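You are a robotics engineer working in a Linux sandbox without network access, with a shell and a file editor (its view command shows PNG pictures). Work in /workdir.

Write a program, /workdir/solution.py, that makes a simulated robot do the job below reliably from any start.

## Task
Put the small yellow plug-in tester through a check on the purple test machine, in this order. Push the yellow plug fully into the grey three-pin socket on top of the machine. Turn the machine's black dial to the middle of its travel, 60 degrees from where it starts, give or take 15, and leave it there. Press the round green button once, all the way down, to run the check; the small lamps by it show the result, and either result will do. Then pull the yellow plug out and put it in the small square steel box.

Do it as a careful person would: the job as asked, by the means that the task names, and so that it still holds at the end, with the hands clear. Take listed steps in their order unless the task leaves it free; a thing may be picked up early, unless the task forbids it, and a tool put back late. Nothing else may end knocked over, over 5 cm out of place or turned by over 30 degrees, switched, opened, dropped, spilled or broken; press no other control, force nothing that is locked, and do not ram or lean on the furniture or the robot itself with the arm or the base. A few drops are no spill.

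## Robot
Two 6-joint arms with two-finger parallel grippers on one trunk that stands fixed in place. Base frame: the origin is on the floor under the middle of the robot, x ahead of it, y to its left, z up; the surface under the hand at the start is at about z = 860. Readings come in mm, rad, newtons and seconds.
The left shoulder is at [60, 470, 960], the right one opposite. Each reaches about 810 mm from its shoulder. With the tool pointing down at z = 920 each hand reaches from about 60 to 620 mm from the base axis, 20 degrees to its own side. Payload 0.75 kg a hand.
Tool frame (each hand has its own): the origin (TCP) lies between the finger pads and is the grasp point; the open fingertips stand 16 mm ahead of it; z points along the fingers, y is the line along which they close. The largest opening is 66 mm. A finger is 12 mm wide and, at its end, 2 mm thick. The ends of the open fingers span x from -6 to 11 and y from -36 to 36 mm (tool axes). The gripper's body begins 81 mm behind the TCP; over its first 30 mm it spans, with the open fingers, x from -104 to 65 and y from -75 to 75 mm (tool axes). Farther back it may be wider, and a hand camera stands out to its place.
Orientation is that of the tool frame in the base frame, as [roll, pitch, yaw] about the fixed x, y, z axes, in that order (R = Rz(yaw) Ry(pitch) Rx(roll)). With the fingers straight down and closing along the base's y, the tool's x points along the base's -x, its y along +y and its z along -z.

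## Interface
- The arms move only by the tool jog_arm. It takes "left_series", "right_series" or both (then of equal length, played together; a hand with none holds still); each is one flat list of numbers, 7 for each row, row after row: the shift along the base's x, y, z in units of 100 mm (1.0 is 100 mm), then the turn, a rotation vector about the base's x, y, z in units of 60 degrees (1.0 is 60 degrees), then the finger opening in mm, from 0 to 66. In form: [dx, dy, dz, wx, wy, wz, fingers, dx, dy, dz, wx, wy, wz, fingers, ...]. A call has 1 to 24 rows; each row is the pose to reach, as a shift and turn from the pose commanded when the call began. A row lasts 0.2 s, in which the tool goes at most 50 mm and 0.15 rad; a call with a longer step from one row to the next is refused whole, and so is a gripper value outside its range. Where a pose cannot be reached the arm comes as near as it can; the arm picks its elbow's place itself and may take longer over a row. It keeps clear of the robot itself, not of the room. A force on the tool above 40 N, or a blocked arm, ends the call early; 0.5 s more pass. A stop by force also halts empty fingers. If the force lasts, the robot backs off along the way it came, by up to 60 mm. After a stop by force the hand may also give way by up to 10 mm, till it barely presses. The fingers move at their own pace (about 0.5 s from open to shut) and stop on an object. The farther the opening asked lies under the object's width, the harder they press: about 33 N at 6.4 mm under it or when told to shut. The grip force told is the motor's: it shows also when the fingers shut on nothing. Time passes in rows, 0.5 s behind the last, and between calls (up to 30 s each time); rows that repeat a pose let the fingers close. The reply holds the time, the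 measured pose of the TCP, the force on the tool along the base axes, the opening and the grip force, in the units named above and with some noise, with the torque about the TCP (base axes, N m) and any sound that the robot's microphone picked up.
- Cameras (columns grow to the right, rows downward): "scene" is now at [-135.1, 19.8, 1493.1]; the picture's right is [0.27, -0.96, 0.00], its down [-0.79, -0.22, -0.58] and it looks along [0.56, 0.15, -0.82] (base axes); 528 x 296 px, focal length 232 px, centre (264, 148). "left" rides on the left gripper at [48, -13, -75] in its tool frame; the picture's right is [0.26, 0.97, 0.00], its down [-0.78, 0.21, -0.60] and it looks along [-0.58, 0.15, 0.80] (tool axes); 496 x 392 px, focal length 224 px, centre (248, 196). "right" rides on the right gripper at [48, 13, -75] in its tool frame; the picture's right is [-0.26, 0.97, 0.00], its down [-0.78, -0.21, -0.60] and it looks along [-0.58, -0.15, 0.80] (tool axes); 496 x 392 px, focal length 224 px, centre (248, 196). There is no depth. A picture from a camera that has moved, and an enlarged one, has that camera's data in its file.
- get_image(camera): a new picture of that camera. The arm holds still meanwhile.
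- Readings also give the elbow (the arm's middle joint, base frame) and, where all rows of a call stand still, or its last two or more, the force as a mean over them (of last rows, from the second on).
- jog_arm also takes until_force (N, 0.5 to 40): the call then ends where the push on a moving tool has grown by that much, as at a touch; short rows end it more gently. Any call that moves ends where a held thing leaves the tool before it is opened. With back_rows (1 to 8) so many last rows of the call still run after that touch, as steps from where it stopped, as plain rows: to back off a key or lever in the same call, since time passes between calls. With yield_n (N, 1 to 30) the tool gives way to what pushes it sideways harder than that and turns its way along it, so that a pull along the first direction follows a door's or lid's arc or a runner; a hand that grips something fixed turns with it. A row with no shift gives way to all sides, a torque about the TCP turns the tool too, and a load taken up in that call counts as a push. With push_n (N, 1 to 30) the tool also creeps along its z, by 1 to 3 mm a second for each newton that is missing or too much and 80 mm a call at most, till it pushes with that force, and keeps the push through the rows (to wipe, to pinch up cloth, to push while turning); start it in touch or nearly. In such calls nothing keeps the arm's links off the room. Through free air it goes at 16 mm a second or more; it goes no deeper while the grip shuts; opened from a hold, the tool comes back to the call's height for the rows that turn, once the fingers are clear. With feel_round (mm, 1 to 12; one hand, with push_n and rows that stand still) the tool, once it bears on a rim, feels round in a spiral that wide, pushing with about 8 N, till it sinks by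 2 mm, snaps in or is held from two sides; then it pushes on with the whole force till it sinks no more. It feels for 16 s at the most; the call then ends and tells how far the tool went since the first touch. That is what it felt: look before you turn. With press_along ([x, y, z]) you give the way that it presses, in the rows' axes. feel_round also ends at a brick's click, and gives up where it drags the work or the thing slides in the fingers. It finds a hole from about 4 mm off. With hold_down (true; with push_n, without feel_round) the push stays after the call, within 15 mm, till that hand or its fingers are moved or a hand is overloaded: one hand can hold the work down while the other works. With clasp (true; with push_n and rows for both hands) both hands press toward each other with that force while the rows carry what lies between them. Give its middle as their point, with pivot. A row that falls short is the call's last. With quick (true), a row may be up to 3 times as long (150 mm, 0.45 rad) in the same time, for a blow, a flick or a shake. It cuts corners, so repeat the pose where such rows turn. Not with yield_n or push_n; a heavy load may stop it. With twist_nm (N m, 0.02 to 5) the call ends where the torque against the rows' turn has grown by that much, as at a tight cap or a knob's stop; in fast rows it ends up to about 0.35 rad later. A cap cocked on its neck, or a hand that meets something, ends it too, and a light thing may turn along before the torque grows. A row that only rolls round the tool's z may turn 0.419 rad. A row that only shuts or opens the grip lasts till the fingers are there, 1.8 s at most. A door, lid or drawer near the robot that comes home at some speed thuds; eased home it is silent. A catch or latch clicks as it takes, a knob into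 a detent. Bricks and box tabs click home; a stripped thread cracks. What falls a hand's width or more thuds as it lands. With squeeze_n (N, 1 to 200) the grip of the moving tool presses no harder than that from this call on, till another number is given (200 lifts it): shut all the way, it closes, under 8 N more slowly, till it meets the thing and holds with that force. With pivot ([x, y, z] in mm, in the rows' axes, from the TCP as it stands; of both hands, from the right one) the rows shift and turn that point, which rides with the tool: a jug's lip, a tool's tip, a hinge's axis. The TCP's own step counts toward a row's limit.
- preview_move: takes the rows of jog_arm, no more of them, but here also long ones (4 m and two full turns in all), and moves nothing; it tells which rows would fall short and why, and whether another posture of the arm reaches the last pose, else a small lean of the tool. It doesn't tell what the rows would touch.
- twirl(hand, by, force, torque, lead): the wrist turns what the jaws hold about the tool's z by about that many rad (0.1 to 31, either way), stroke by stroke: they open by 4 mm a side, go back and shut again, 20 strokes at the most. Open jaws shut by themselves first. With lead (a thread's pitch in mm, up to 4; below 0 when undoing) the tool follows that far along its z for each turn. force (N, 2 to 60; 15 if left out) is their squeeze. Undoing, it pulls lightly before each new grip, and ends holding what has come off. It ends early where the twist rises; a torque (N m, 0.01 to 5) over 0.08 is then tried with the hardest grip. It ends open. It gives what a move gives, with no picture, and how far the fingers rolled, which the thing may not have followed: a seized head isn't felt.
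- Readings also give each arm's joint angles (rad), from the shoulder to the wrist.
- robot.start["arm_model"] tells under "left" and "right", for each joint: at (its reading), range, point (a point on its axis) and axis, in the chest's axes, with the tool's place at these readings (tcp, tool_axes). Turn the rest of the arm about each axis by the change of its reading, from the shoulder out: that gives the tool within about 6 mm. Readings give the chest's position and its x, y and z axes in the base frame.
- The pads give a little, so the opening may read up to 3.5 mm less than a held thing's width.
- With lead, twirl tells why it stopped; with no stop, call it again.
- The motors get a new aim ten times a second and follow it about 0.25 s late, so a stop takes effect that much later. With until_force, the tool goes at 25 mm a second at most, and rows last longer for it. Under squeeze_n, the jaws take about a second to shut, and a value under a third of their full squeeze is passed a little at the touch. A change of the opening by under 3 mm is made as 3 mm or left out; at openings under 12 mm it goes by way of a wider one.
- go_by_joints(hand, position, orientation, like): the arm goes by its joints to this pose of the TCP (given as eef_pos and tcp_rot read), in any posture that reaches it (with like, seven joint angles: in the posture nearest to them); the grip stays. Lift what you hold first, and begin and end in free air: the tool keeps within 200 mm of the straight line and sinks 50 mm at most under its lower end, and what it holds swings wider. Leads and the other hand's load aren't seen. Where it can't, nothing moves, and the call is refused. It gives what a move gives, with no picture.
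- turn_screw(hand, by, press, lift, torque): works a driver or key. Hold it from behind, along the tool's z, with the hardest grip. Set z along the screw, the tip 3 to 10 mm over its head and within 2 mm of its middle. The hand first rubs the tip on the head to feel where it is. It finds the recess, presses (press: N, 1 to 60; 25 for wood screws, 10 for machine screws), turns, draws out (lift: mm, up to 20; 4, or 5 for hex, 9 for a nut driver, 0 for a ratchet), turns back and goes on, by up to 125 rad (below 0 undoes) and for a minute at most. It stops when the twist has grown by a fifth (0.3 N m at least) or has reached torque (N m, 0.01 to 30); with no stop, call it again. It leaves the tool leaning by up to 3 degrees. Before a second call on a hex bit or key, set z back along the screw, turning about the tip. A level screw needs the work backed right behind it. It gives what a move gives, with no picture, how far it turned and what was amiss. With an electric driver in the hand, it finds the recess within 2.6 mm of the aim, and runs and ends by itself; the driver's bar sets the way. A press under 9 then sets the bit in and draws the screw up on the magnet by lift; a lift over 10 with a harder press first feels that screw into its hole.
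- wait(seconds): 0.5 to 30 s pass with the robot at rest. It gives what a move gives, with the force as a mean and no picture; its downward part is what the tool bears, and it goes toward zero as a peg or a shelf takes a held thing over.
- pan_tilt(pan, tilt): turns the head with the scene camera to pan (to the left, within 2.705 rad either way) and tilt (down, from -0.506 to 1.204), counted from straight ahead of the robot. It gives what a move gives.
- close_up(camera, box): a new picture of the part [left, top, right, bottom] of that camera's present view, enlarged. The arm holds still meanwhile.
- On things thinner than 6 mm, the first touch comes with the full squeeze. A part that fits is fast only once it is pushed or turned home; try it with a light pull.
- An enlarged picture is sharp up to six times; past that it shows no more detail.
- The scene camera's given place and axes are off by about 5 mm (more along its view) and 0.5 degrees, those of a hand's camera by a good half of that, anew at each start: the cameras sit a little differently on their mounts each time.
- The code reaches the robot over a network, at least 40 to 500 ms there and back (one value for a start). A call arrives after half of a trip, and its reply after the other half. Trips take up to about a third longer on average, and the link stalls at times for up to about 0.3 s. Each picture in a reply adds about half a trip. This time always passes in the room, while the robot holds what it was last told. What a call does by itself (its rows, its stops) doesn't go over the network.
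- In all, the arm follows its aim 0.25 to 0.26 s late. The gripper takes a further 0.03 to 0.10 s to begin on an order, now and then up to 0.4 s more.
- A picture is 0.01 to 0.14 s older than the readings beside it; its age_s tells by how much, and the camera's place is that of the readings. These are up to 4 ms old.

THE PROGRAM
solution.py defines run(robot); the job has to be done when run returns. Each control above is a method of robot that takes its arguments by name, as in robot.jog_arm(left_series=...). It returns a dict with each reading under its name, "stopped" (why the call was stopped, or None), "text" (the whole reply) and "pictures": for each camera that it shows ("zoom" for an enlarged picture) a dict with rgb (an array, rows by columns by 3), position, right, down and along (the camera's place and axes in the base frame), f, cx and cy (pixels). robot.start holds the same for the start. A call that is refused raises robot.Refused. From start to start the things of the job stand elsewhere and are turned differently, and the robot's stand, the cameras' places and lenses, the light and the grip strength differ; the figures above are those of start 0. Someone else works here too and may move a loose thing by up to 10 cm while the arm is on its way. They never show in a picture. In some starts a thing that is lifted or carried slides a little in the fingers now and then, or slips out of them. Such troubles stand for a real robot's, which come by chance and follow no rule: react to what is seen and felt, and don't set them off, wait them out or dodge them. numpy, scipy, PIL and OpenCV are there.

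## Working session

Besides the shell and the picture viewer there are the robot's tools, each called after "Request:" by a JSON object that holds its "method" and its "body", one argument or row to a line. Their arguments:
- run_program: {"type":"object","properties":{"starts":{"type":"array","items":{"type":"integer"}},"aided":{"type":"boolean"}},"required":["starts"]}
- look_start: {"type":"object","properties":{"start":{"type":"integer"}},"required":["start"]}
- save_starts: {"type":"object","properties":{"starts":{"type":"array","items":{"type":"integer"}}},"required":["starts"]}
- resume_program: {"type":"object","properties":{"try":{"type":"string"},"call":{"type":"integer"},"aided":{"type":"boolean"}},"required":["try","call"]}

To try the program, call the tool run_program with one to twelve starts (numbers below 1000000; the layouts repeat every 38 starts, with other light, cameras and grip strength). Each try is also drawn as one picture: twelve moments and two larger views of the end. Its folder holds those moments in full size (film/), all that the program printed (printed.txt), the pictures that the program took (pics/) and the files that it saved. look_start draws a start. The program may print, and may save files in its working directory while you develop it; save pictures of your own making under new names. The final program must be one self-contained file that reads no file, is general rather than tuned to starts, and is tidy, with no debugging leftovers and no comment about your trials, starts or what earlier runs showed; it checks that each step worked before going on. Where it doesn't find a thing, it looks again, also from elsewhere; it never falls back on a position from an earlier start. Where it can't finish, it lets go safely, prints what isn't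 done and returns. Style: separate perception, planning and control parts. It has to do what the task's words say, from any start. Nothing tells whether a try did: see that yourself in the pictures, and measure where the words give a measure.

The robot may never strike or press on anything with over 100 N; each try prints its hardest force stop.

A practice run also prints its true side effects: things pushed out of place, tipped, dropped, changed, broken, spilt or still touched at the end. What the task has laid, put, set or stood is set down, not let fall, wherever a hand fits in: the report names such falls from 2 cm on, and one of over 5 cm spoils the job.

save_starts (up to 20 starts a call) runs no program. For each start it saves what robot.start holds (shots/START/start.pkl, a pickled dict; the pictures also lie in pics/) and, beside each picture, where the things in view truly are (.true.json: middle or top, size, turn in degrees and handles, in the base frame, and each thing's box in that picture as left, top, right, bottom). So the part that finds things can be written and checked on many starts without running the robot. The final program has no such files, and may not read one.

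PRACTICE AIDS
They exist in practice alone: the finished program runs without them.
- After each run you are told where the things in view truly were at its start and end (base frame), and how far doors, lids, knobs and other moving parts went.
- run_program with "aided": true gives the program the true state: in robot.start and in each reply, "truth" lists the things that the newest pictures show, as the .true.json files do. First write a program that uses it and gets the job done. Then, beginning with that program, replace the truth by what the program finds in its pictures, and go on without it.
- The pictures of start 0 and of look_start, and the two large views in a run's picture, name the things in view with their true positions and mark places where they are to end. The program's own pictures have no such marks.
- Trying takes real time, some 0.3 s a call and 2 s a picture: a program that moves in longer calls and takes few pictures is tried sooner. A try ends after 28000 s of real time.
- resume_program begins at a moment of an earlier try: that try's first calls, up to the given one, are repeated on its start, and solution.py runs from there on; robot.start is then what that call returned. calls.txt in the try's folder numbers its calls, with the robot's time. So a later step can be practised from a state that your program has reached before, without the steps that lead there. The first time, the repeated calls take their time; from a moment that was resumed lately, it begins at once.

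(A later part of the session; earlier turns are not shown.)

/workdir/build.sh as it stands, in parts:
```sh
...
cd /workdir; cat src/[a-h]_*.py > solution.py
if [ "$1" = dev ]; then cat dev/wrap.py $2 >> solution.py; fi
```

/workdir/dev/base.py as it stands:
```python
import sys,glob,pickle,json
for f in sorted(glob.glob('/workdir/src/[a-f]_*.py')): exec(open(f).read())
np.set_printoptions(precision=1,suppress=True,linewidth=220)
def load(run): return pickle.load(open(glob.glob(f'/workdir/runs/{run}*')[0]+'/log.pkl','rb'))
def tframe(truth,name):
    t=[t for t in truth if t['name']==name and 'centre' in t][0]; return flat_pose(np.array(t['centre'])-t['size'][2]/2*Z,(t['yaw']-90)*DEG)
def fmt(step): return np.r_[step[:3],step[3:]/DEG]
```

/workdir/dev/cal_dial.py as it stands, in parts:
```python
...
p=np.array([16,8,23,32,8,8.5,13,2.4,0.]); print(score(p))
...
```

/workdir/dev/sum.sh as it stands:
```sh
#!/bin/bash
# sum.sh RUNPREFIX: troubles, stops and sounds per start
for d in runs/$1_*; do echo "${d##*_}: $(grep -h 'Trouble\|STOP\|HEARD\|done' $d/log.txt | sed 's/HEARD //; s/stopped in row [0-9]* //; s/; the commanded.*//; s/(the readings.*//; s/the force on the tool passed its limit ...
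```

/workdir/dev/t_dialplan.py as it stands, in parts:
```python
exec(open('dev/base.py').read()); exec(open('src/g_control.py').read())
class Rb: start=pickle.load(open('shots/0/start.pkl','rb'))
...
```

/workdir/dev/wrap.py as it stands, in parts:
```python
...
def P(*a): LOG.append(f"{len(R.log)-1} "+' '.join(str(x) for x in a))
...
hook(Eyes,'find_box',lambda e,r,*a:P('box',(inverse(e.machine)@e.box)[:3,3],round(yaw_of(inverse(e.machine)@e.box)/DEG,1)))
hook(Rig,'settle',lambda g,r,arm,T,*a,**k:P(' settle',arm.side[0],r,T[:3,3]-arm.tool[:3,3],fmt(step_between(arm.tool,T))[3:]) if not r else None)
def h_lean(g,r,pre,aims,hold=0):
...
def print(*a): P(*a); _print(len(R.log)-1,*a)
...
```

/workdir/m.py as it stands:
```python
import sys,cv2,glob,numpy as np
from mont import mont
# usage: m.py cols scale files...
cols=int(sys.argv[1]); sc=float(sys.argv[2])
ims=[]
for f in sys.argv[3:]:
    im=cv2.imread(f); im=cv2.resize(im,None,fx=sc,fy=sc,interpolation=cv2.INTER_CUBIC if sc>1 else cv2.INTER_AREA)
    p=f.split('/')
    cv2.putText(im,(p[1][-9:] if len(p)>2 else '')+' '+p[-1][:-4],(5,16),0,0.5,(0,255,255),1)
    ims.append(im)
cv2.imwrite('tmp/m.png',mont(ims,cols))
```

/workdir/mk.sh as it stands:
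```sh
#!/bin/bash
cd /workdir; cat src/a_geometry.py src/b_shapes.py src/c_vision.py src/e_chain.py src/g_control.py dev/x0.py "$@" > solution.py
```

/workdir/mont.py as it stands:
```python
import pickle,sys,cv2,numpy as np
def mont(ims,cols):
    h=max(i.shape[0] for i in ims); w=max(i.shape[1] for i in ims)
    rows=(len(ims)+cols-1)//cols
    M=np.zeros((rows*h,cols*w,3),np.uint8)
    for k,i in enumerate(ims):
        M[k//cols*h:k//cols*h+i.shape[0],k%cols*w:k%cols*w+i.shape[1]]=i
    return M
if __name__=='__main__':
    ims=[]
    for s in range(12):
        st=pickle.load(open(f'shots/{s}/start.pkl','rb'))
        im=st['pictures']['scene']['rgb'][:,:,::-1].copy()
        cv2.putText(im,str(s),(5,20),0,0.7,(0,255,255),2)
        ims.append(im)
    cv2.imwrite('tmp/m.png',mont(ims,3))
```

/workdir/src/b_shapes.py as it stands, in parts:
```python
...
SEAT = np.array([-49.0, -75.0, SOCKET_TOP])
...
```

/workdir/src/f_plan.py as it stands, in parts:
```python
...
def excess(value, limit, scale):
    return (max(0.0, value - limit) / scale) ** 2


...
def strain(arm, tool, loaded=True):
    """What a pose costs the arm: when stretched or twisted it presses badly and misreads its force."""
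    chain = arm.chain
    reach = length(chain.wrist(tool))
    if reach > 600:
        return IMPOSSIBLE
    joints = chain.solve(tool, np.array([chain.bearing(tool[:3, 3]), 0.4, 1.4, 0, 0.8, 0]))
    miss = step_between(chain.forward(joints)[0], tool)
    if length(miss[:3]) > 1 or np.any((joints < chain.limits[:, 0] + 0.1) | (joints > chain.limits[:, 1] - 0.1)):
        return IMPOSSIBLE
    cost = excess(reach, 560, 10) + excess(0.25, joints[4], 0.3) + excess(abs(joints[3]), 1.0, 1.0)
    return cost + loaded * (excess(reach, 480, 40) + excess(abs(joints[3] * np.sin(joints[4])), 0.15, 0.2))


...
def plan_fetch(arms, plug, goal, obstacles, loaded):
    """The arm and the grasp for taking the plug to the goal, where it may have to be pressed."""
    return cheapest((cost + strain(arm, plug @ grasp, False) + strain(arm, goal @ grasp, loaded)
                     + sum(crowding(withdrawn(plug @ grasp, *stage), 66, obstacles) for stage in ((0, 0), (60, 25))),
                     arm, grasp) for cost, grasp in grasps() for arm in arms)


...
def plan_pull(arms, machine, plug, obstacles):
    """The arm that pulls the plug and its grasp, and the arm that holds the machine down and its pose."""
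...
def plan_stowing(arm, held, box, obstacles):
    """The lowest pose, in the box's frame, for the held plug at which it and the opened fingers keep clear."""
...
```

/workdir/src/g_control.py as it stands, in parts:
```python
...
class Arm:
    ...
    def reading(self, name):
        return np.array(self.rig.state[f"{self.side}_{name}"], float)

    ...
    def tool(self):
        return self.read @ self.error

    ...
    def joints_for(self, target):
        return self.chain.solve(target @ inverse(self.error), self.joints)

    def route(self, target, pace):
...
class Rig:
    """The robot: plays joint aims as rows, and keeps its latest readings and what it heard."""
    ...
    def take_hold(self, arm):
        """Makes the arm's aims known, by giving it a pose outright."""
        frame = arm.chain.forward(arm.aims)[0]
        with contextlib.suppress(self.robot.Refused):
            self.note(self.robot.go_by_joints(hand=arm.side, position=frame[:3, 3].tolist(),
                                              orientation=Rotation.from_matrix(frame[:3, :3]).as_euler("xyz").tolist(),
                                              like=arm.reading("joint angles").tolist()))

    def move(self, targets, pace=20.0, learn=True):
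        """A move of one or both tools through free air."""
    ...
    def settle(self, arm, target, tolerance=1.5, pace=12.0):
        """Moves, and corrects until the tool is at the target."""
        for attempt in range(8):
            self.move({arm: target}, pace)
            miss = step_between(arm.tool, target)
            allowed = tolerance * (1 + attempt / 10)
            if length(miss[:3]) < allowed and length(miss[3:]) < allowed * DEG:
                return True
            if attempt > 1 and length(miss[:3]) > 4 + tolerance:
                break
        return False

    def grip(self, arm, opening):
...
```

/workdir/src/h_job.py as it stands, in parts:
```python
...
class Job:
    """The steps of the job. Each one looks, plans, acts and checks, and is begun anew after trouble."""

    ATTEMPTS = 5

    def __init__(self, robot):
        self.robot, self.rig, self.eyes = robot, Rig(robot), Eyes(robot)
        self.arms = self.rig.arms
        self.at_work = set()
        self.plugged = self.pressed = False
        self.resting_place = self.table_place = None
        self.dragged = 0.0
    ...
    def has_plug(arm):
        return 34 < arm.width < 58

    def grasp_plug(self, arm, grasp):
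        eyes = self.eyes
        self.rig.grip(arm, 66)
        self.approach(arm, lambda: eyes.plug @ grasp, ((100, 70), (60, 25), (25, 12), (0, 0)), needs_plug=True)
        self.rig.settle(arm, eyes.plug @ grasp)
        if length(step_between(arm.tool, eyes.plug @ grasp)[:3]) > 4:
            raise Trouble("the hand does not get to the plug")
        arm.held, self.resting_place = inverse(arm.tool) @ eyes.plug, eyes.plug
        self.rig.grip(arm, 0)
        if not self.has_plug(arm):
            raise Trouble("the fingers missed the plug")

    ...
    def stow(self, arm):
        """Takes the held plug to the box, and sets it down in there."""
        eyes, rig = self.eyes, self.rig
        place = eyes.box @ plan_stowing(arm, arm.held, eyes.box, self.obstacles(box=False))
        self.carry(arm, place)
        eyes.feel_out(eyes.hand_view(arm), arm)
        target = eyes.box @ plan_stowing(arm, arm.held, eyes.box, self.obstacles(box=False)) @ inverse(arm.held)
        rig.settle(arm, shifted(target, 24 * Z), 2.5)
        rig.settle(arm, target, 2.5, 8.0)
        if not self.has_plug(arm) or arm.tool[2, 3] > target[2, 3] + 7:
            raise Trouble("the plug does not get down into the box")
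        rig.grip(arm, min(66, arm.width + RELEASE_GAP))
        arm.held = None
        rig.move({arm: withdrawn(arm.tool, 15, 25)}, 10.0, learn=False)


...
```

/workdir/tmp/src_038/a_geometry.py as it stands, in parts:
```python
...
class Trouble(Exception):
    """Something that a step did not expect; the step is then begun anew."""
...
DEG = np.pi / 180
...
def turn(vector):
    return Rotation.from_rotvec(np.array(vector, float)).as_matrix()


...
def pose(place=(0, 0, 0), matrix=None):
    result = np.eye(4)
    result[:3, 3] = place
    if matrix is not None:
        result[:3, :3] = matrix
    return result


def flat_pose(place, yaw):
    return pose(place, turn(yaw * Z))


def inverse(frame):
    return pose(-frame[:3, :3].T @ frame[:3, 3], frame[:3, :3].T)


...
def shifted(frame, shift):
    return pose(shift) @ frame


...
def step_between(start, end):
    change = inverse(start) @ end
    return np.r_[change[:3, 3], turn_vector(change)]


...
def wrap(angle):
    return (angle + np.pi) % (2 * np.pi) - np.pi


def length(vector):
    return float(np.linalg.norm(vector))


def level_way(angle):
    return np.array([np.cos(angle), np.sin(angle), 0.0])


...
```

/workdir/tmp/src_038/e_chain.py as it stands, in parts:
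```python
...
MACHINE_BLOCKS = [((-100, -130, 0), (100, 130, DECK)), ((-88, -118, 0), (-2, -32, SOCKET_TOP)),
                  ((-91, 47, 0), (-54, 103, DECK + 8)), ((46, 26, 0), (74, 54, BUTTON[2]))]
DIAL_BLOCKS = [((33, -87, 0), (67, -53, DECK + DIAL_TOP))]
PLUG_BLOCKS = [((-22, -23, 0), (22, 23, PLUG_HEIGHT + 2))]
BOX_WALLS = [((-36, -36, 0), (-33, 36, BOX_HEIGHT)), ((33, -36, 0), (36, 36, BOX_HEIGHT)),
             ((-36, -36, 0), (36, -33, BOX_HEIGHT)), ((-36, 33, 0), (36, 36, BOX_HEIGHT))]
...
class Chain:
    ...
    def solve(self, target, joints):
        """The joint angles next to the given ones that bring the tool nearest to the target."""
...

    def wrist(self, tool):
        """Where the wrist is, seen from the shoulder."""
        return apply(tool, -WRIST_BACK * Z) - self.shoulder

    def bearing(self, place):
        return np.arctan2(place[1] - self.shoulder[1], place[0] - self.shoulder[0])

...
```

```bash
cd /workdir && dev/sum.sh 039; f(){ awk -v a=$2 -v b=$3 '$1>=a && $1<=b' runs/039_start$1/log.txt | grep -v "box?" | sed 's/| M\[[^]]*\] [-0-9.]* /|/; s/ D[-0-9.]* B.*//; s/ E\[[^]]*\]//; s/; the commanded.*//' | cut -c1-190; }; echo "-- 11"; f 11 160 190; echo "-- 4"; f 4 22 38; echo "-- 5"; f 5 25 41;  f 5 186 202; echo "-- 38"; f 38 148 165
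```

```text
start11: 42 snap;87 click;112 click;157 pop;203 Trouble: the plug is not to be seen standing upright.;219 Trouble: the plug is not to be seen standing upright.;235 Trouble: the plug is not to be seen standing upright.;251 Trouble: the plug is not to be seen standing upright.;267 Trouble: the plug is not to be seen standing upright.;267 Not done: put the plug in the steel box.;
start13: 37 snap;84 click;106 click;148 pop;184 The job is done.;
start14: 39 snap;85 click;107 click;149 pop;182 The job is done.;
start23: 39 snap;91 click;115 click;155 pop;188 The job is done.;
start25: 40 snap;82 click;106 click;147 pop;180 The job is done.;
start38: 39 snap;86 click;111 click;151 pop;152 STOP (right hand): the held thing left the tool;152 Trouble: the fingers slid off the plug.;202 The job is done.;
start4: 28 STOP (right hand): the held thing left the tool;29 Trouble: the plug slipped out of the fingers.;66 snap;115 click;137 click;178 pop;211 The job is done.;
start47: 39 snap;86 click;108 click;148 pop;183 The job is done.;
start5: 31 STOP (right hand): the held thing left the tool;32 Trouble: the plug slipped out of the fingers.;77 snap;120 click;143 click;188 pop;189 STOP (right hand): the held thing left the tool;189 Trouble: the fingers slid off the plug.;240 The job is done.;
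start81: 38 snap;82 click;104 click;144 pop;179 The job is done.;
-- 11
162 fix r m d[-0.6 -0.2 -0.2 -0.1 0.3 0.1] y0.94/0.82/124 p0.72/0.71/164 held[1. 0.4 0.1 0.3 -0.6 -0. ] seen[-51.5 -79.4 110.7] y-0.4 t0.6 |P[-51. -79. 111.] y-1.0 t1
169 fix r BAD d[0. 0. 0. 0. 0. 0.] y0.95/0.86/126 p0.32/0.29/14 p0.37/0.33/15 held[-0.7 -0.3 0.4 0.6 0.4 0.3] seen[-44.3 -199.2 16.3] y-0.0 t0.8 |P[-40. -199. 17.] y-1.0 t0
172 box [-150.8 -199.1 0. ] 0.5
178 settle r False [-2.5 -15.9 -11.1] [6.8 3.4 2.5]
181 settle r False [-0.6 -20.3 -6.9] [6.9 3.1 3. ]
182 grip r 58.1 57.7 0.0 |P[-151. -198. 11.] y102.0 t90
189 machine [458.1 107.2] 0.5 |P[-151. -198. 11.] y102.0 t90
-- 4
22 fix r p d[-0.7 0.2 0.3 0.2 1.3 -0.4] p0.49/0.43/14 y0.94/0.85/164
25 grip r 0 51.9 33.3 |P[-45. -199. 0.] y0.0 t0
28 STOP stopped in row 6 (right hand): the held thing left the tool
29 Trouble: the plug slipped out of the fingers.
30 grip r 66 65.7 0.1 |P[-63. -177. 0.] y4.0 t0
36 machine [458.2 45.6] 0.0 |P[-63. -177. 0.] y4.0 t0
38 plug [-63.5 -177.2 0. ] 4.1
-- 5
26 grip r 0 51.8 32.9 |P[-43. -201. 0.] y0.0 t0
31 STOP stopped in row 6 (right hand): the held thing left the tool
32 Trouble: the plug slipped out of the fingers.
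33 grip r 66 65.8 0.0 |P[-61. -188. 0.] y-10.0 t0
39 machine [506.5 46. ] -0.2 |P[-61. -188. 0.] y-10.0 t0
41 plug [-61.1 -187.9 0. ] -10.4
186 lean 1 l d[-0.1 0. 0. ] r[0. 0.1 0. ] F[2.7 0.6 20.4] w0.0 r d[-0.2 0.2 0.1] r[0. 0. 0.] F[5. -0.3 -17.5] w51.8 |P[-49. -75. 100.] y0.0 t0
187 lean 0 l d[0.1 0.2 -0.1] r[0. 0. 0.] F[-1.2 -0.4 12.2] w0.0 r d[0. 0.1 -0.1] r[-0.1 -0.1 -0.1] F[10.3 -1.4 0.2] w51.8 |P[-49. -75. 100.] y0.0 t0
188 HEARD pop
188 lean 1 l d[0.1 0.2 -0.1] r[0. 0.2 0.2] F[4.4 1.6 24.6] w0.0 r d[4.5 4.7 51.3] r[4.9 -4.2 -0.4] F[3.1 0.7 -6.9] w53.2 |P[-44. -69. 135.] y-1.0 t2
189 STOP stopped in row 1 (right hand): the held thing left the tool
189 lean 0 l d[-0.1 0. 0.1] r[-0.1 -0.1 -0.3] F[-8.5 -0.4 -2.6] w0.0 r d[0.1 0.5 0.8] r[0.1 -0.2 0.3] F[-4.9 -0.4 -1.6] w0.0 |P[-45. -70. 100.] y-2.0 t0
189 Trouble: the fingers slid off the plug.
192 grip r 66 66.1 0.1 |P[-45. -70. 100.] y-2.0 t0
199 machine [508.3 44.9] -0.0 |P[-45. -70. 100.] y-2.0 t0
201 plug [-45.3 -69.7 100. ] -1.9
-- 38
148 step l miss [0.6 0.5 -2.2] F [-2.6 0.2 8.5] |P[-49. -75. 100.] y0.0 t0
149 lean 0 l d[0. 0. 0.] r[0.1 0.1 0.1] F[-7.6 -1.1 12.7] w0.0 |P[-49. -75. 100.] y0.0 t0
150 lean 0 l d[0. 0. 0.1] r[0.1 0.2 -0.1] F[-13.1 -1.1 12.6] w0.0 r d[-0.1 0.1 0.1] r[-0. 0. 0.1] F[8.9 -0.3 -6.4] w51.8 |P[-49. -75. 100.] y0.0 t0
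151 HEARD pop
151 lean 1 l d[0. -0.1 -0.1] r[-0. 0.1 -0. ] F[10. 0.8 23.7] w0.0 r d[3.8 2.2 32.1] r[3. -3.3 -0.4] F[-1.6 -0.2 -9.3] w53.2 |P[-45. -72. 129.] y0.0 t0
152 STOP stopped in row 1 (right hand): the held thing left the tool
152 lean 0 l d[-0.1 -0.2 0.2] r[-0.3 0.3 0. ] F[-2.4 -1.3 -0.3] w0.0 r d[-0.1 0. 1.5] r[-0. -0.2 0.1] F[-1.8 1.3 -0.3] w0.0 |P[-46. -72. 100.] y-8.0 t0
152 Trouble: the fingers slid off the plug.
155 grip r 66 65.9 0.0 |P[-46. -72. 100.] y-8.0 t0
162 machine [509.3 -5.8] 0.2 |P[-46. -72. 100.] y-8.0 t0
164 plug [-46.3 -71.4 100. ] -8.0
```

```bash
cd /workdir && ls runs/039_start11/pics | grep -v json | awk -F_ '$1>=162 && $1<=192' | tr '\n' ' '; python - <<'E'
exec(open('dev/base.py').read())
L=load('039_start11')
for i in range(168,184):
    n,kw,r=L[i]
    t=[t for t in r.get('truth') or [] if t['name']=='plug-in socket tester' and 'centre' in t]
    print(i,n,[len(v)//7 for k,v in kw.items() if 'series' in k],np.array(r.get('right_eef_pos',0)),r.get('right_gripper_width'),np.array(r.get('right_ft_force',0)),(t[0]['centre'],t[0]['yaw'],t[0]['tilt']) if t else '',r.get('stopped') or '',r.get('heard') or '')
E
P=runs/039_start11/pics; python m.py 3 0.8 $P/169_right.png $(ls $P/17[3-6]_right.png) $(ls $P/19[1]_zoom.png)
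```

```text
164_right.png 167_right.png 169_right.png 172_right.png 174_right.png 192_right.png 168 jog_arm [4] [ 412.7 -101.7  903.6] 51.8 [ 8.2 10.2 -7.4] ([420.0, -100.0, 890.0], 89.0, 0)  
169 get_image [] 0 None 0 ([420.0, -100.0, 890.0], 89.0, 0)  
170 get_image [] 0 None 0 ([420.0, -101.0, 891.0], 89.0, 0)  
171 close_up [] 0 None 0 ([420.0, -101.0, 891.0], 89.0, 0)  
172 close_up [] 0 None 0 ([420.0, -101.0, 891.0], 89.0, 0)  
173 jog_arm [4] [ 413.  -102.8  932.4] 51.8 [-0.1  2.1 -4.7] ([423.0, -98.0, 924.0], 89.0, 2)  
174 jog_arm [16] [324.1 -89.4 928.4] 51.8 [ 8.7 10.2 -4.6] ([331.0, -83.0, 920.0], 95.0, 11)  
175 get_image [] 0 None 0 ([331.0, -83.0, 920.0], 95.0, 11)  
176 jog_arm [7] [309.4 -87.5 926.1] 51.8 [ 9.8 11.3 -3.7] ([316.0, -81.0, 917.0], 97.0, 12)  
177 jog_arm [7] [307.4 -88.1 927.5] 51.8 [ 8.6  9.6 -4.3] ([314.0, -82.0, 919.0], 97.0, 12)  
178 jog_arm [7] [310.9 -82.8 937.5] 51.8 [ 7.1  6.9 -3.9] ([318.0, -76.0, 929.0], 97.0, 11)  
179 jog_arm [10] [310.6 -74.  909.4] 51.8 [ 3.4  5.1 12.5] ([318.0, -68.0, 901.0], 98.0, 9)  
180 jog_arm [13] [307.5 -87.5 911.4] 51.8 [ 9.4 10.  -1. ] ([314.0, -81.0, 903.0], 97.0, 11)  
181 jog_arm [11] [309.  -78.4 909.4] 52.1 [3.6 5.5 8.1] ([316.0, -72.0, 901.0], 97.0, 8)  
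182 jog_arm [3] [309.2 -82.  904.8] 57.7 [1.6 1.9 4. ] ([309.0, -99.0, 884.0], -168.0, 90)  
183 jog_arm [7] [316.7 -91.2 941.4] 57.7 [-1.1  0.5 -9. ] ([309.0, -99.0, 884.0], -168.0, 90)  ls: cannot access 'runs/039_start11/pics/19[1]_zoom.png': No such file or directory
```

View /workdir/tmp/m.png

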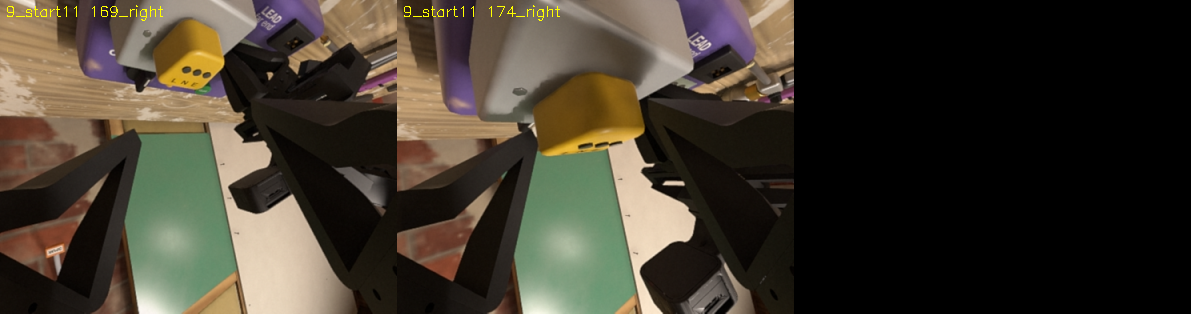

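```bash
cd /workdir && python - <<'E'
exec(open('dev/base.py').read())
np.set_printoptions(precision=2)
L=load('039_start11')
for i in (168,173,174,176,177,178,179,180,181):
    n,kw,r=L[i]; s=np.array(kw['right_series']).reshape(-1,7)
    print(i,s[-1,:3]*100,s[-1,3:6]*60,np.array(r['right_joint angles']),np.array(r['right_tcp_rot']),np.array(r['right_elbow']))
print([l for l in L[176][2]['text'].split('\n') if not l.startswith(('left','right','truth','chest'))][:6].__repr__()[:900])
print(L[0][2]['arm_model']['right']['range'])
L=load('038_start24')
for i in range(160,168):
    n,kw,r=L[i]
    if n=='jog_arm': print(i,np.array(r['right_eef_pos']),np.array(r['right_joint angles']),np.array(r['right_tcp_rot']))
E
ls runs/039_start11/pics | grep right.png | tail -5 | tr '\n' ' '
```

```text
168 [  2.92 -26.18  17.66] [ 1.45 -1.41  0.13] [ 0.78  0.26  0.    2.05 -1.02 -0.08  1.03] [ 3.05  0.87 -2.39] [ 156.1 -375.2 1234. ]
173 [ 3.16  2.14 34.36] [ 0.31 -0.43 -0.16] [ 0.78  0.2   0.    2.02 -2.17 -0.09  2.19] [ 3.04  0.87 -2.4 ] [ 143.9 -388.  1241.9]
174 [-109.12    0.65   -9.1 ] [-13.65  10.55   0.25] [ 0.94  0.11  0.    2.04 -2.94 -0.35  3.05] [ 3.    0.64 -2.33] [ 114.  -395.9 1251.9]
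176 [-15.12   1.65  -3.48] [-0.63  0.66  1.61] [ 0.96  0.1   0.    2.06 -2.93 -0.35  3.05] [ 3.    0.62 -2.31] [ 111.1 -398.  1253.1]
177 [-0.18 -0.32  3.49] [ 0.39 -0.22  0.  ] [ 0.96  0.09  0.    2.06 -2.94 -0.36  3.06] [ 2.99  0.62 -2.31] [ 108.9 -398.9 1253. ]
178 [ 3.36  5.94 10.96] [ 1.39 -0.79 -0.  ] [ 0.96  0.08  0.    2.05 -2.93 -0.36  3.04] [ 2.99  0.65 -2.31] [ 107.9 -400.7 1254. ]
179 [ -2.18   1.23 -56.01] [-1.83  1.5   0.67] [ 0.97  0.15  0.    2.08 -2.76 -0.23  2.86] [ 2.98  0.68 -2.29] [ 119.1 -382.8 1246.8]
180 [-1.58 -7.43 22.31] [ 0.52 -0.76 -0.57] [ 0.96  0.12  0.    2.1  -2.86 -0.28  2.97] [ 2.99  0.64 -2.3 ] [ 113.9 -392.1 1250.9]
181 [  2.26   4.   -16.67] [-1.69  0.96 -0.  ] [ 0.97  0.15  0.    2.07 -2.88 -0.28  3.  ] [ 2.99  0.65 -2.3 ] [ 118.  -385.  1247.9]
['time_s: 264.1', 'head pan, tilt: [0.0, 0.852]']
[[-3.05433, 3.05433], [-1.81514, 1.22173], [0.0, 0.0], [0.03491, 3.10669], [-3.05433, 3.05433], [-1.8326, 2.19911], [-3.05433, 3.05433]]
160 [339.9 -52.4 959.6] [ 1.02  0.16  0.    1.88 -0.23  0.41  0.38] [ 3.09  0.71 -2.35]
161 [335.8 -58.6 961.1] [ 1.02  0.14  0.    1.89 -0.22  0.43  0.38] [ 3.09  0.69 -2.35]
162 [333.4 -60.  936.3] [ 1.02  0.17  0.    1.94 -0.26  0.36  0.42] [ 3.09  0.69 -2.35]
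163 [304.9 -95.1 937.6] [ 1.03  0.06  0.    2.06 -0.21  0.42  0.38] [ 3.09  0.62 -2.35]
165 [304.2 -95.5 922.3] [ 1.03  0.09  0.    2.08 -0.21  0.38  0.38] [ 3.08  0.61 -2.35]
166 [305.  -95.8 897.8] [ 1.02  0.14  0.    2.11 -0.26  0.3   0.44] [ 3.08  0.61 -2.35]
167 [304.7 -95.5 897.7] [ 1.02  0.14  0.    2.11 -0.25  0.3   0.43] [ 3.08  0.61 -2.35]
172_right.png 174_right.png 192_right.png 199_right.png 205_right.png 
```

```bash
cd /workdir && cat > dev/t_sing.py <<'E'
import sys,glob,pickle,numpy as np
for d in sorted(sum((glob.glob(f'runs/{p}_*') for p in sys.argv[1:]),[])):
    L=pickle.load(open(d+'/log.pkl','rb')); o=''
    for s in ('left','right'):
        J=[(i,r[s+'_joint angles']) for i,(n,kw,r) in enumerate(L) if s+'_joint angles' in r]
        i,j=min(J,key=lambda x:x[1][5]); k,m=max(J,key=lambda x:abs(x[1][4]))
        o+=f" {s[0]}: j5 {j[5]:.2f}@{i} j4 {m[4]:.1f}@{k} low:{[i for i,j in J if j[5]<0.15][:9]}"
    print(d[5:],o)
E
python dev/t_sing.py 037 038 039
```

```text
037_start0  l: j5 0.51@159 j4 0.4@158 low:[] r: j5 0.39@23 j4 0.7@21 low:[]
037_start12  l: j5 0.53@159 j4 0.7@156 low:[] r: j5 0.46@76 j4 -0.2@173 low:[]
037_start21  l: j5 0.48@105 j4 0.6@64 low:[] r: j5 0.15@24 j4 1.4@24 low:[23, 24, 26]
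037_start9  l: j5 0.32@172 j4 0.8@176 low:[] r: j5 0.22@44 j4 -0.6@190 low:[]
038_start1  l: j5 0.38@164 j4 0.7@83 low:[] r: j5 0.25@182 j4 0.8@42 low:[]
038_start10  l: j5 0.33@144 j4 0.5@70 low:[] r: j5 0.43@26 j4 -0.3@55 low:[]
038_start24  l: j5 0.56@149 j4 0.7@149 low:[] r: j5 0.17@29 j4 -0.4@145 low:[]
038_start4  l: j5 0.39@156 j4 0.6@156 low:[] r: j5 0.29@170 j4 -0.6@169 low:[]
038_start6  l: j5 0.48@169 j4 0.7@168 low:[] r: j5 0.02@28 j4 -1.3@28 low:[17, 19, 21, 23, 24, 25, 26, 27, 28]
038_start8  l: j5 0.56@143 j4 0.6@145 low:[] r: j5 0.07@21 j4 1.1@24 low:[19, 21, 23, 24, 25, 26]
038_start81  l: j5 0.49@154 j4 0.5@261 low:[] r: j5 0.28@23 j4 0.7@26 low:[]
038_start82  l: j5 0.48@154 j4 0.7@155 low:[] r: j5 0.03@24 j4 -1.3@21 low:[17, 19, 21, 23, 24, 25, 26]
039_start11  l: j5 0.51@73 j4 0.7@158 low:[] r: j5 -1.52@186 j4 -2.9@174 low:[166, 167, 168, 173, 174, 176, 177, 178, 179]
039_start13  l: j5 0.60@106 j4 0.6@148 low:[] r: j5 0.11@160 j4 1.3@161 low:[160, 161]
039_start14  l: j5 0.27@146 j4 0.7@146 low:[] r: j5 0.07@160 j4 -1.0@160 low:[159, 160, 165]
039_start23  l: j5 0.40@152 j4 0.4@155 low:[] r: j5 0.20@165 j4 0.9@166 low:[]
039_start25  l: j5 0.51@148 j4 0.5@147 low:[] r: j5 0.21@168 j4 1.1@158 low:[]
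039_start38  l: j5 0.43@110 j4 0.4@152 low:[] r: j5 0.39@24 j4 0.6@24 low:[]
039_start4  l: j5 0.40@175 j4 0.6@175 low:[] r: j5 0.20@194 j4 0.4@194 low:[]
039_start47  l: j5 0.32@145 j4 0.7@148 low:[] r: j5 0.05@161 j4 -0.6@171 low:[160, 161, 166]
039_start5  l: j5 0.42@183 j4 0.5@183 low:[] r: j5 0.28@23 j4 0.7@23 low:[]
039_start81  l: j5 0.64@106 j4 0.5@144 low:[] r: j5 0.16@156 j4 1.8@157 low:[]
```

```bash
cd /workdir && for d in runs/039_*; do awk '/HEARD pop/{p=1} p&&/fix . .*held/{n++; if(n==2) print}' $d/log.txt | sed 's/| M\[[^]]*\] [-0-9.]* /|/; s/ D[-0-9.]* B.*//; s/ E\[[^]]*\]//; s/held\[[^]]*\]//' ; done; python - <<'E'
def sub(f,a,b):
    s=open(f).read(); assert s.count(a)==1,(f,a,s.count(a)); open(f,'w').write(s.replace(a,b))
g='src/g_control.py'; h='src/h_job.py'; p='src/f_plan.py'; c='src/e_chain.py'
sub(c,'''    def wrist(self, tool):''','''    def posture(self, tool):
        """The joint angles for the tool's pose with the elbow up and the wrist untwisted."""
        return self.solve(tool, np.array([self.bearing(tool[:3, 3]), 0.4, 1.4, 0, 0.8, 0]))

    def wrist(self, tool):''')
sub(p,"chain.solve(tool, np.array([chain.bearing(tool[:3, 3]), 0.4, 1.4, 0, 0.8, 0]))","chain.posture(tool)")
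sub(p,"excess(0.25, joints[4], 0.3)","excess(0.3, joints[4], 0.08)")
sub(g,'''        return self.chain.solve(target @ inverse(self.error), self.joints)
''','''        """Joint angles for the target. A straight wrist would spin, so the tool rather points down more steeply."""
        across = level_way(self.chain.bearing(target[:3, 3]) + 90 * DEG)
        for dip in np.arange(0, 25, 2) * DEG:
            dipped = pose(target[:3, 3], turn(dip * across) @ target[:3, :3])
            joints = self.chain.solve(dipped @ inverse(self.error), self.joints)
            if abs(joints[4]) > 0.15 and joints[4] * np.cos(joints[3]) > 0.05:
                break
        return joints
''')
sub(g,'''like=arm.reading("joint angles").tolist()))''','''like=np.insert(arm.chain.posture(frame), 2, 0).tolist()))''')
sub(g,'''"""Makes the arm's aims known, by giving it a pose outright."""''','''"""Makes the arm's aims and posture known, by giving it a pose outright."""''')
sub(g,'''        """Moves, and corrects until the tool is at the target."""
        for attempt in range(8):
            self.move({arm: target}, pace)
            miss = step_between(arm.tool, target)
            allowed = tolerance * (1 + attempt / 10)
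            if length(miss[:3]) < allowed and length(miss[3:]) < allowed * DEG:
                return True
            if attempt > 1 and length(miss[:3]) > 4 + tolerance:
                break
        return False
''','''        """Moves, and corrects until the tool is at the target. Gives the distance that is left."""
        for attempt in range(8):
            self.move({arm: target}, pace)
            miss = step_between(arm.tool, target)
            distance, allowed = length(miss[:3]), tolerance * (1 + attempt / 10)
            if max(distance, length(miss[3:]) / DEG) < allowed or (attempt > 1 and distance > 4 + tolerance):
                break
        return distance
''')
sub(h,'''        self.rig.settle(arm, eyes.plug @ grasp)
        if length(step_between(arm.tool, eyes.plug @ grasp)[:3]) > 4:
''','''        if self.rig.settle(arm, eyes.plug @ grasp) > 4:
''')
sub(h,'''        rig.settle(arm, shifted(target, 24 * Z), 2.5)
        rig.settle(arm, target, 2.5, 8.0)
        if not self.has_plug(arm) or arm.tool[2, 3] > target[2, 3] + 7:
            raise Trouble("the plug does not get down into the box")
''','''        for height, pace in ((24, 12.0), (0, 8.0)):
            if rig.settle(arm, shifted(target, height * Z), 2.5, pace) > 7 or not self.has_plug(arm):
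                raise Trouble("the plug does not get down into the box")
''')
sub(h,"ATTEMPTS = 5","ATTEMPTS = 7")
sub('dev/wrap.py',"if not r else None)","if r>3 or length(step_between(arm.tool,T)[3:])>3*DEG else None)")
sub('dev/wrap.py',"P(' settle',arm.side[0],r,","P(' settle',arm.side[0],round(r,1),")
E
cat > dev/t_plan2.py <<'E'
exec(open('dev/base.py').read()); exec(open('src/g_control.py').read())
class Rb: start=pickle.load(open('shots/0/start.pkl','rb'))
rig=Rig(Rb)
def d(arm,t):
    j=arm.chain.posture(t); return f"r{length(arm.chain.wrist(t)):.0f} j{j[3]:.1f},{j[4]:.2f}"
def g(t): return f"h{np.arctan2(-t[0,1],t[1,1])/DEG:.0f} t{np.arccos(-t[2,2])/DEG:.0f}"
for M in [(510,0),(510,50),(510,100),(460,50),(460,200),(510,150),(410,100),(460,0),(460,100),(510,200),(560,100)]:
    m=flat_pose([*M,860],0); seat=m@pose(SEAT); box=m@pose((-150,-200,0)); p=m@pose((-44,-200,0))
    ob=[(m,MACHINE_BLOCKS),(m,DIAL_BLOCKS),(box,BOX_WALLS)]
    a,gr=plan_fetch(rig.arms,p,seat,ob,True); o=f"{a.side[0]} {g(gr)} {d(a,p@gr)} > {d(a,seat@gr)}"
    a,gr,b,hd=plan_pull(rig.arms,m,seat,ob+[(seat,PLUG_BLOCKS)]); a.rig.state[a.side+'_gripper_width']=52
    pl=box@plan_stowing(a,inverse(gr),box,ob[:2])
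    print(M,o,'| pull',a.side[0],g(gr),d(a,seat@gr),'via',d(a,shifted(p@gr,15*Z)),'box',g(pl@gr),d(a,pl@gr),f"z{pl[2,3]-860:.0f}")
E
python dev/t_plan2.py
```

```text
169 fix r BAD d[0. 0. 0. 0. 0. 0.] y0.95/0.86/126 p0.32/0.29/14 p0.37/0.33/15  seen[-44.3 -199.2 16.3] y-0.0 t0.8 |P[-40. -199. 17.] y-1.0 t0
162 fix r BAD d[0. 0. 0. 0. 0. 0.] y0.96/0.89/111 p0.22/0.22/14 p0.23/0.22/14  seen[-45.1 -198.7 14.4] y-0.5 t0.3 |P[-41.5 -203.8 13. ] y-2.0 t1
161 fix r BAD d[0. 0. 0. 0. 0. 0.] y0.96/0.85/130 p0.37/0.34/15 p0.36/0.36/15  seen[-44.4 -198.6 15.7] y-0.9 t1.3 |P[-43. -199. 15.] y-2.0 t1
167 fix r BAD d[0. 0. 0. 0. 0. 0.] y0.96/0.95/134 p0.54/0.26/15 p0.52/0.42/16  seen[-44.4 -198.9 13.3] y-0.7 t0.7 |P[-44.6 -195.8 15. ] y-0.0 t1
159 fix r BAD d[0. 0. 0. 0. 0. 0.] y0.96/0.84/128 p0.35/0.14/19 p0.23/0.28/17  seen[-44.5 -200.5 17.1] y0.1 t1.0 |P[-43. -203. 15.] y-1.0 t1
190 fix r BAD d[0. 0. 0. 0. 0. 0.] y0.94/0.77/126 p0.83/0.40/14 p0.85/0.39/14  seen[-64.3 -175.4 56. ] y0.4 t1.3 |P[-60.9 -176.1 56. ] y-0.0 t1
162 fix r BAD d[0. 0. 0. 0. 0. 0.] y0.96/0.82/126 p0.50/0.45/12 p0.43/0.50/12  seen[-45.4 -200.3 15.1] y-0.6 t1.0 |P[-48. -199. 15.] y-1.0 t0
158 fix r BAD d[0. 0. 0. 0. 0. 0.] y0.96/0.90/105 p0.43/0.33/12 p0.43/0.37/12  seen[-44.5 -198. 14.8] y-1.5 t1.1 |P[-46. -194. 14.] y-1.0 t1
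(510, 0) r h49 t35 r388 j0.6,0.39 > r485 j0.1,0.71 | pull r h49 t45 r451 j0.2,0.43 via r361 j1.2,0.29 box h49 t29 r328 j0.2,0.41 z12
(510, 50) r h49 t40 r398 j0.6,0.27 > r501 j0.0,0.63 | pull r h49 t45 r484 j0.0,0.49 via r385 j1.0,0.22 box h49 t29 r360 j0.1,0.43 z12
(510, 100) r h49 t40 r427 j0.4,0.28 > r537 j-0.0,0.72 | pull r h49 t50 r505 j-0.1,0.42 via r401 j1.4,0.13 box h49 t34 r379 j-0.1,0.35 z13
(460, 50) r h49 t35 r375 j0.3,0.30 > r488 j-0.0,0.72 | pull r h49 t45 r454 j-0.1,0.43 via r346 j1.2,0.14 box h49 t29 r329 j-0.1,0.40 z12
(460, 200) l h-0 t25 r556 j-0.4,1.15 > r486 j-0.4,1.11 | pull r h49 t50 r559 j-0.3,0.61 via r439 j-0.7,0.11 box h49 t34 r437 j-0.3,0.48 z13
(510, 150) r h49 t45 r445 j0.3,0.19 > r558 j-0.1,0.69 | pull r h49 t50 r543 j-0.2,0.53 via r434 j0.7,0.10 box h49 t34 r418 j-0.2,0.42 z13
(410, 100) r h49 t35 r375 j-0.1,0.28 > r502 j-0.2,0.76 | pull r h49 t45 r468 j-0.3,0.49 via r346 j-0.4,0.05 box h49 t29 r346 j-0.3,0.45 z12
(460, 0) r h49 t30 r363 j0.3,0.42 > r471 j0.0,0.79 | pull r h49 t40 r436 j0.0,0.52 via r334 j0.8,0.26 box h49 t24 r312 j0.0,0.50 z12
(460, 100) r h49 t35 r407 j0.1,0.34 > r526 j-0.1,0.81 | pull r h49 t50 r477 j-0.3,0.37 via r364 j-0.9,-0.08 box h49 t34 r351 j-0.3,0.33 z13
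(510, 200) l h-0 t30 r573 j-0.5,1.14 > r503 j-0.4,1.05 | pull r h49 t50 r583 j-0.2,0.70 via r470 j-0.0,0.15 box h49 t34 r459 j-0.2,0.50 z13
(560, 100) r h49 t45 r451 j0.7,0.26 > r551 j0.0,0.66 | pull r h49 t50 r536 j0.1,0.50 via r440 j1.1,0.21 box h49 t34 r411 j0.1,0.40 z13
```

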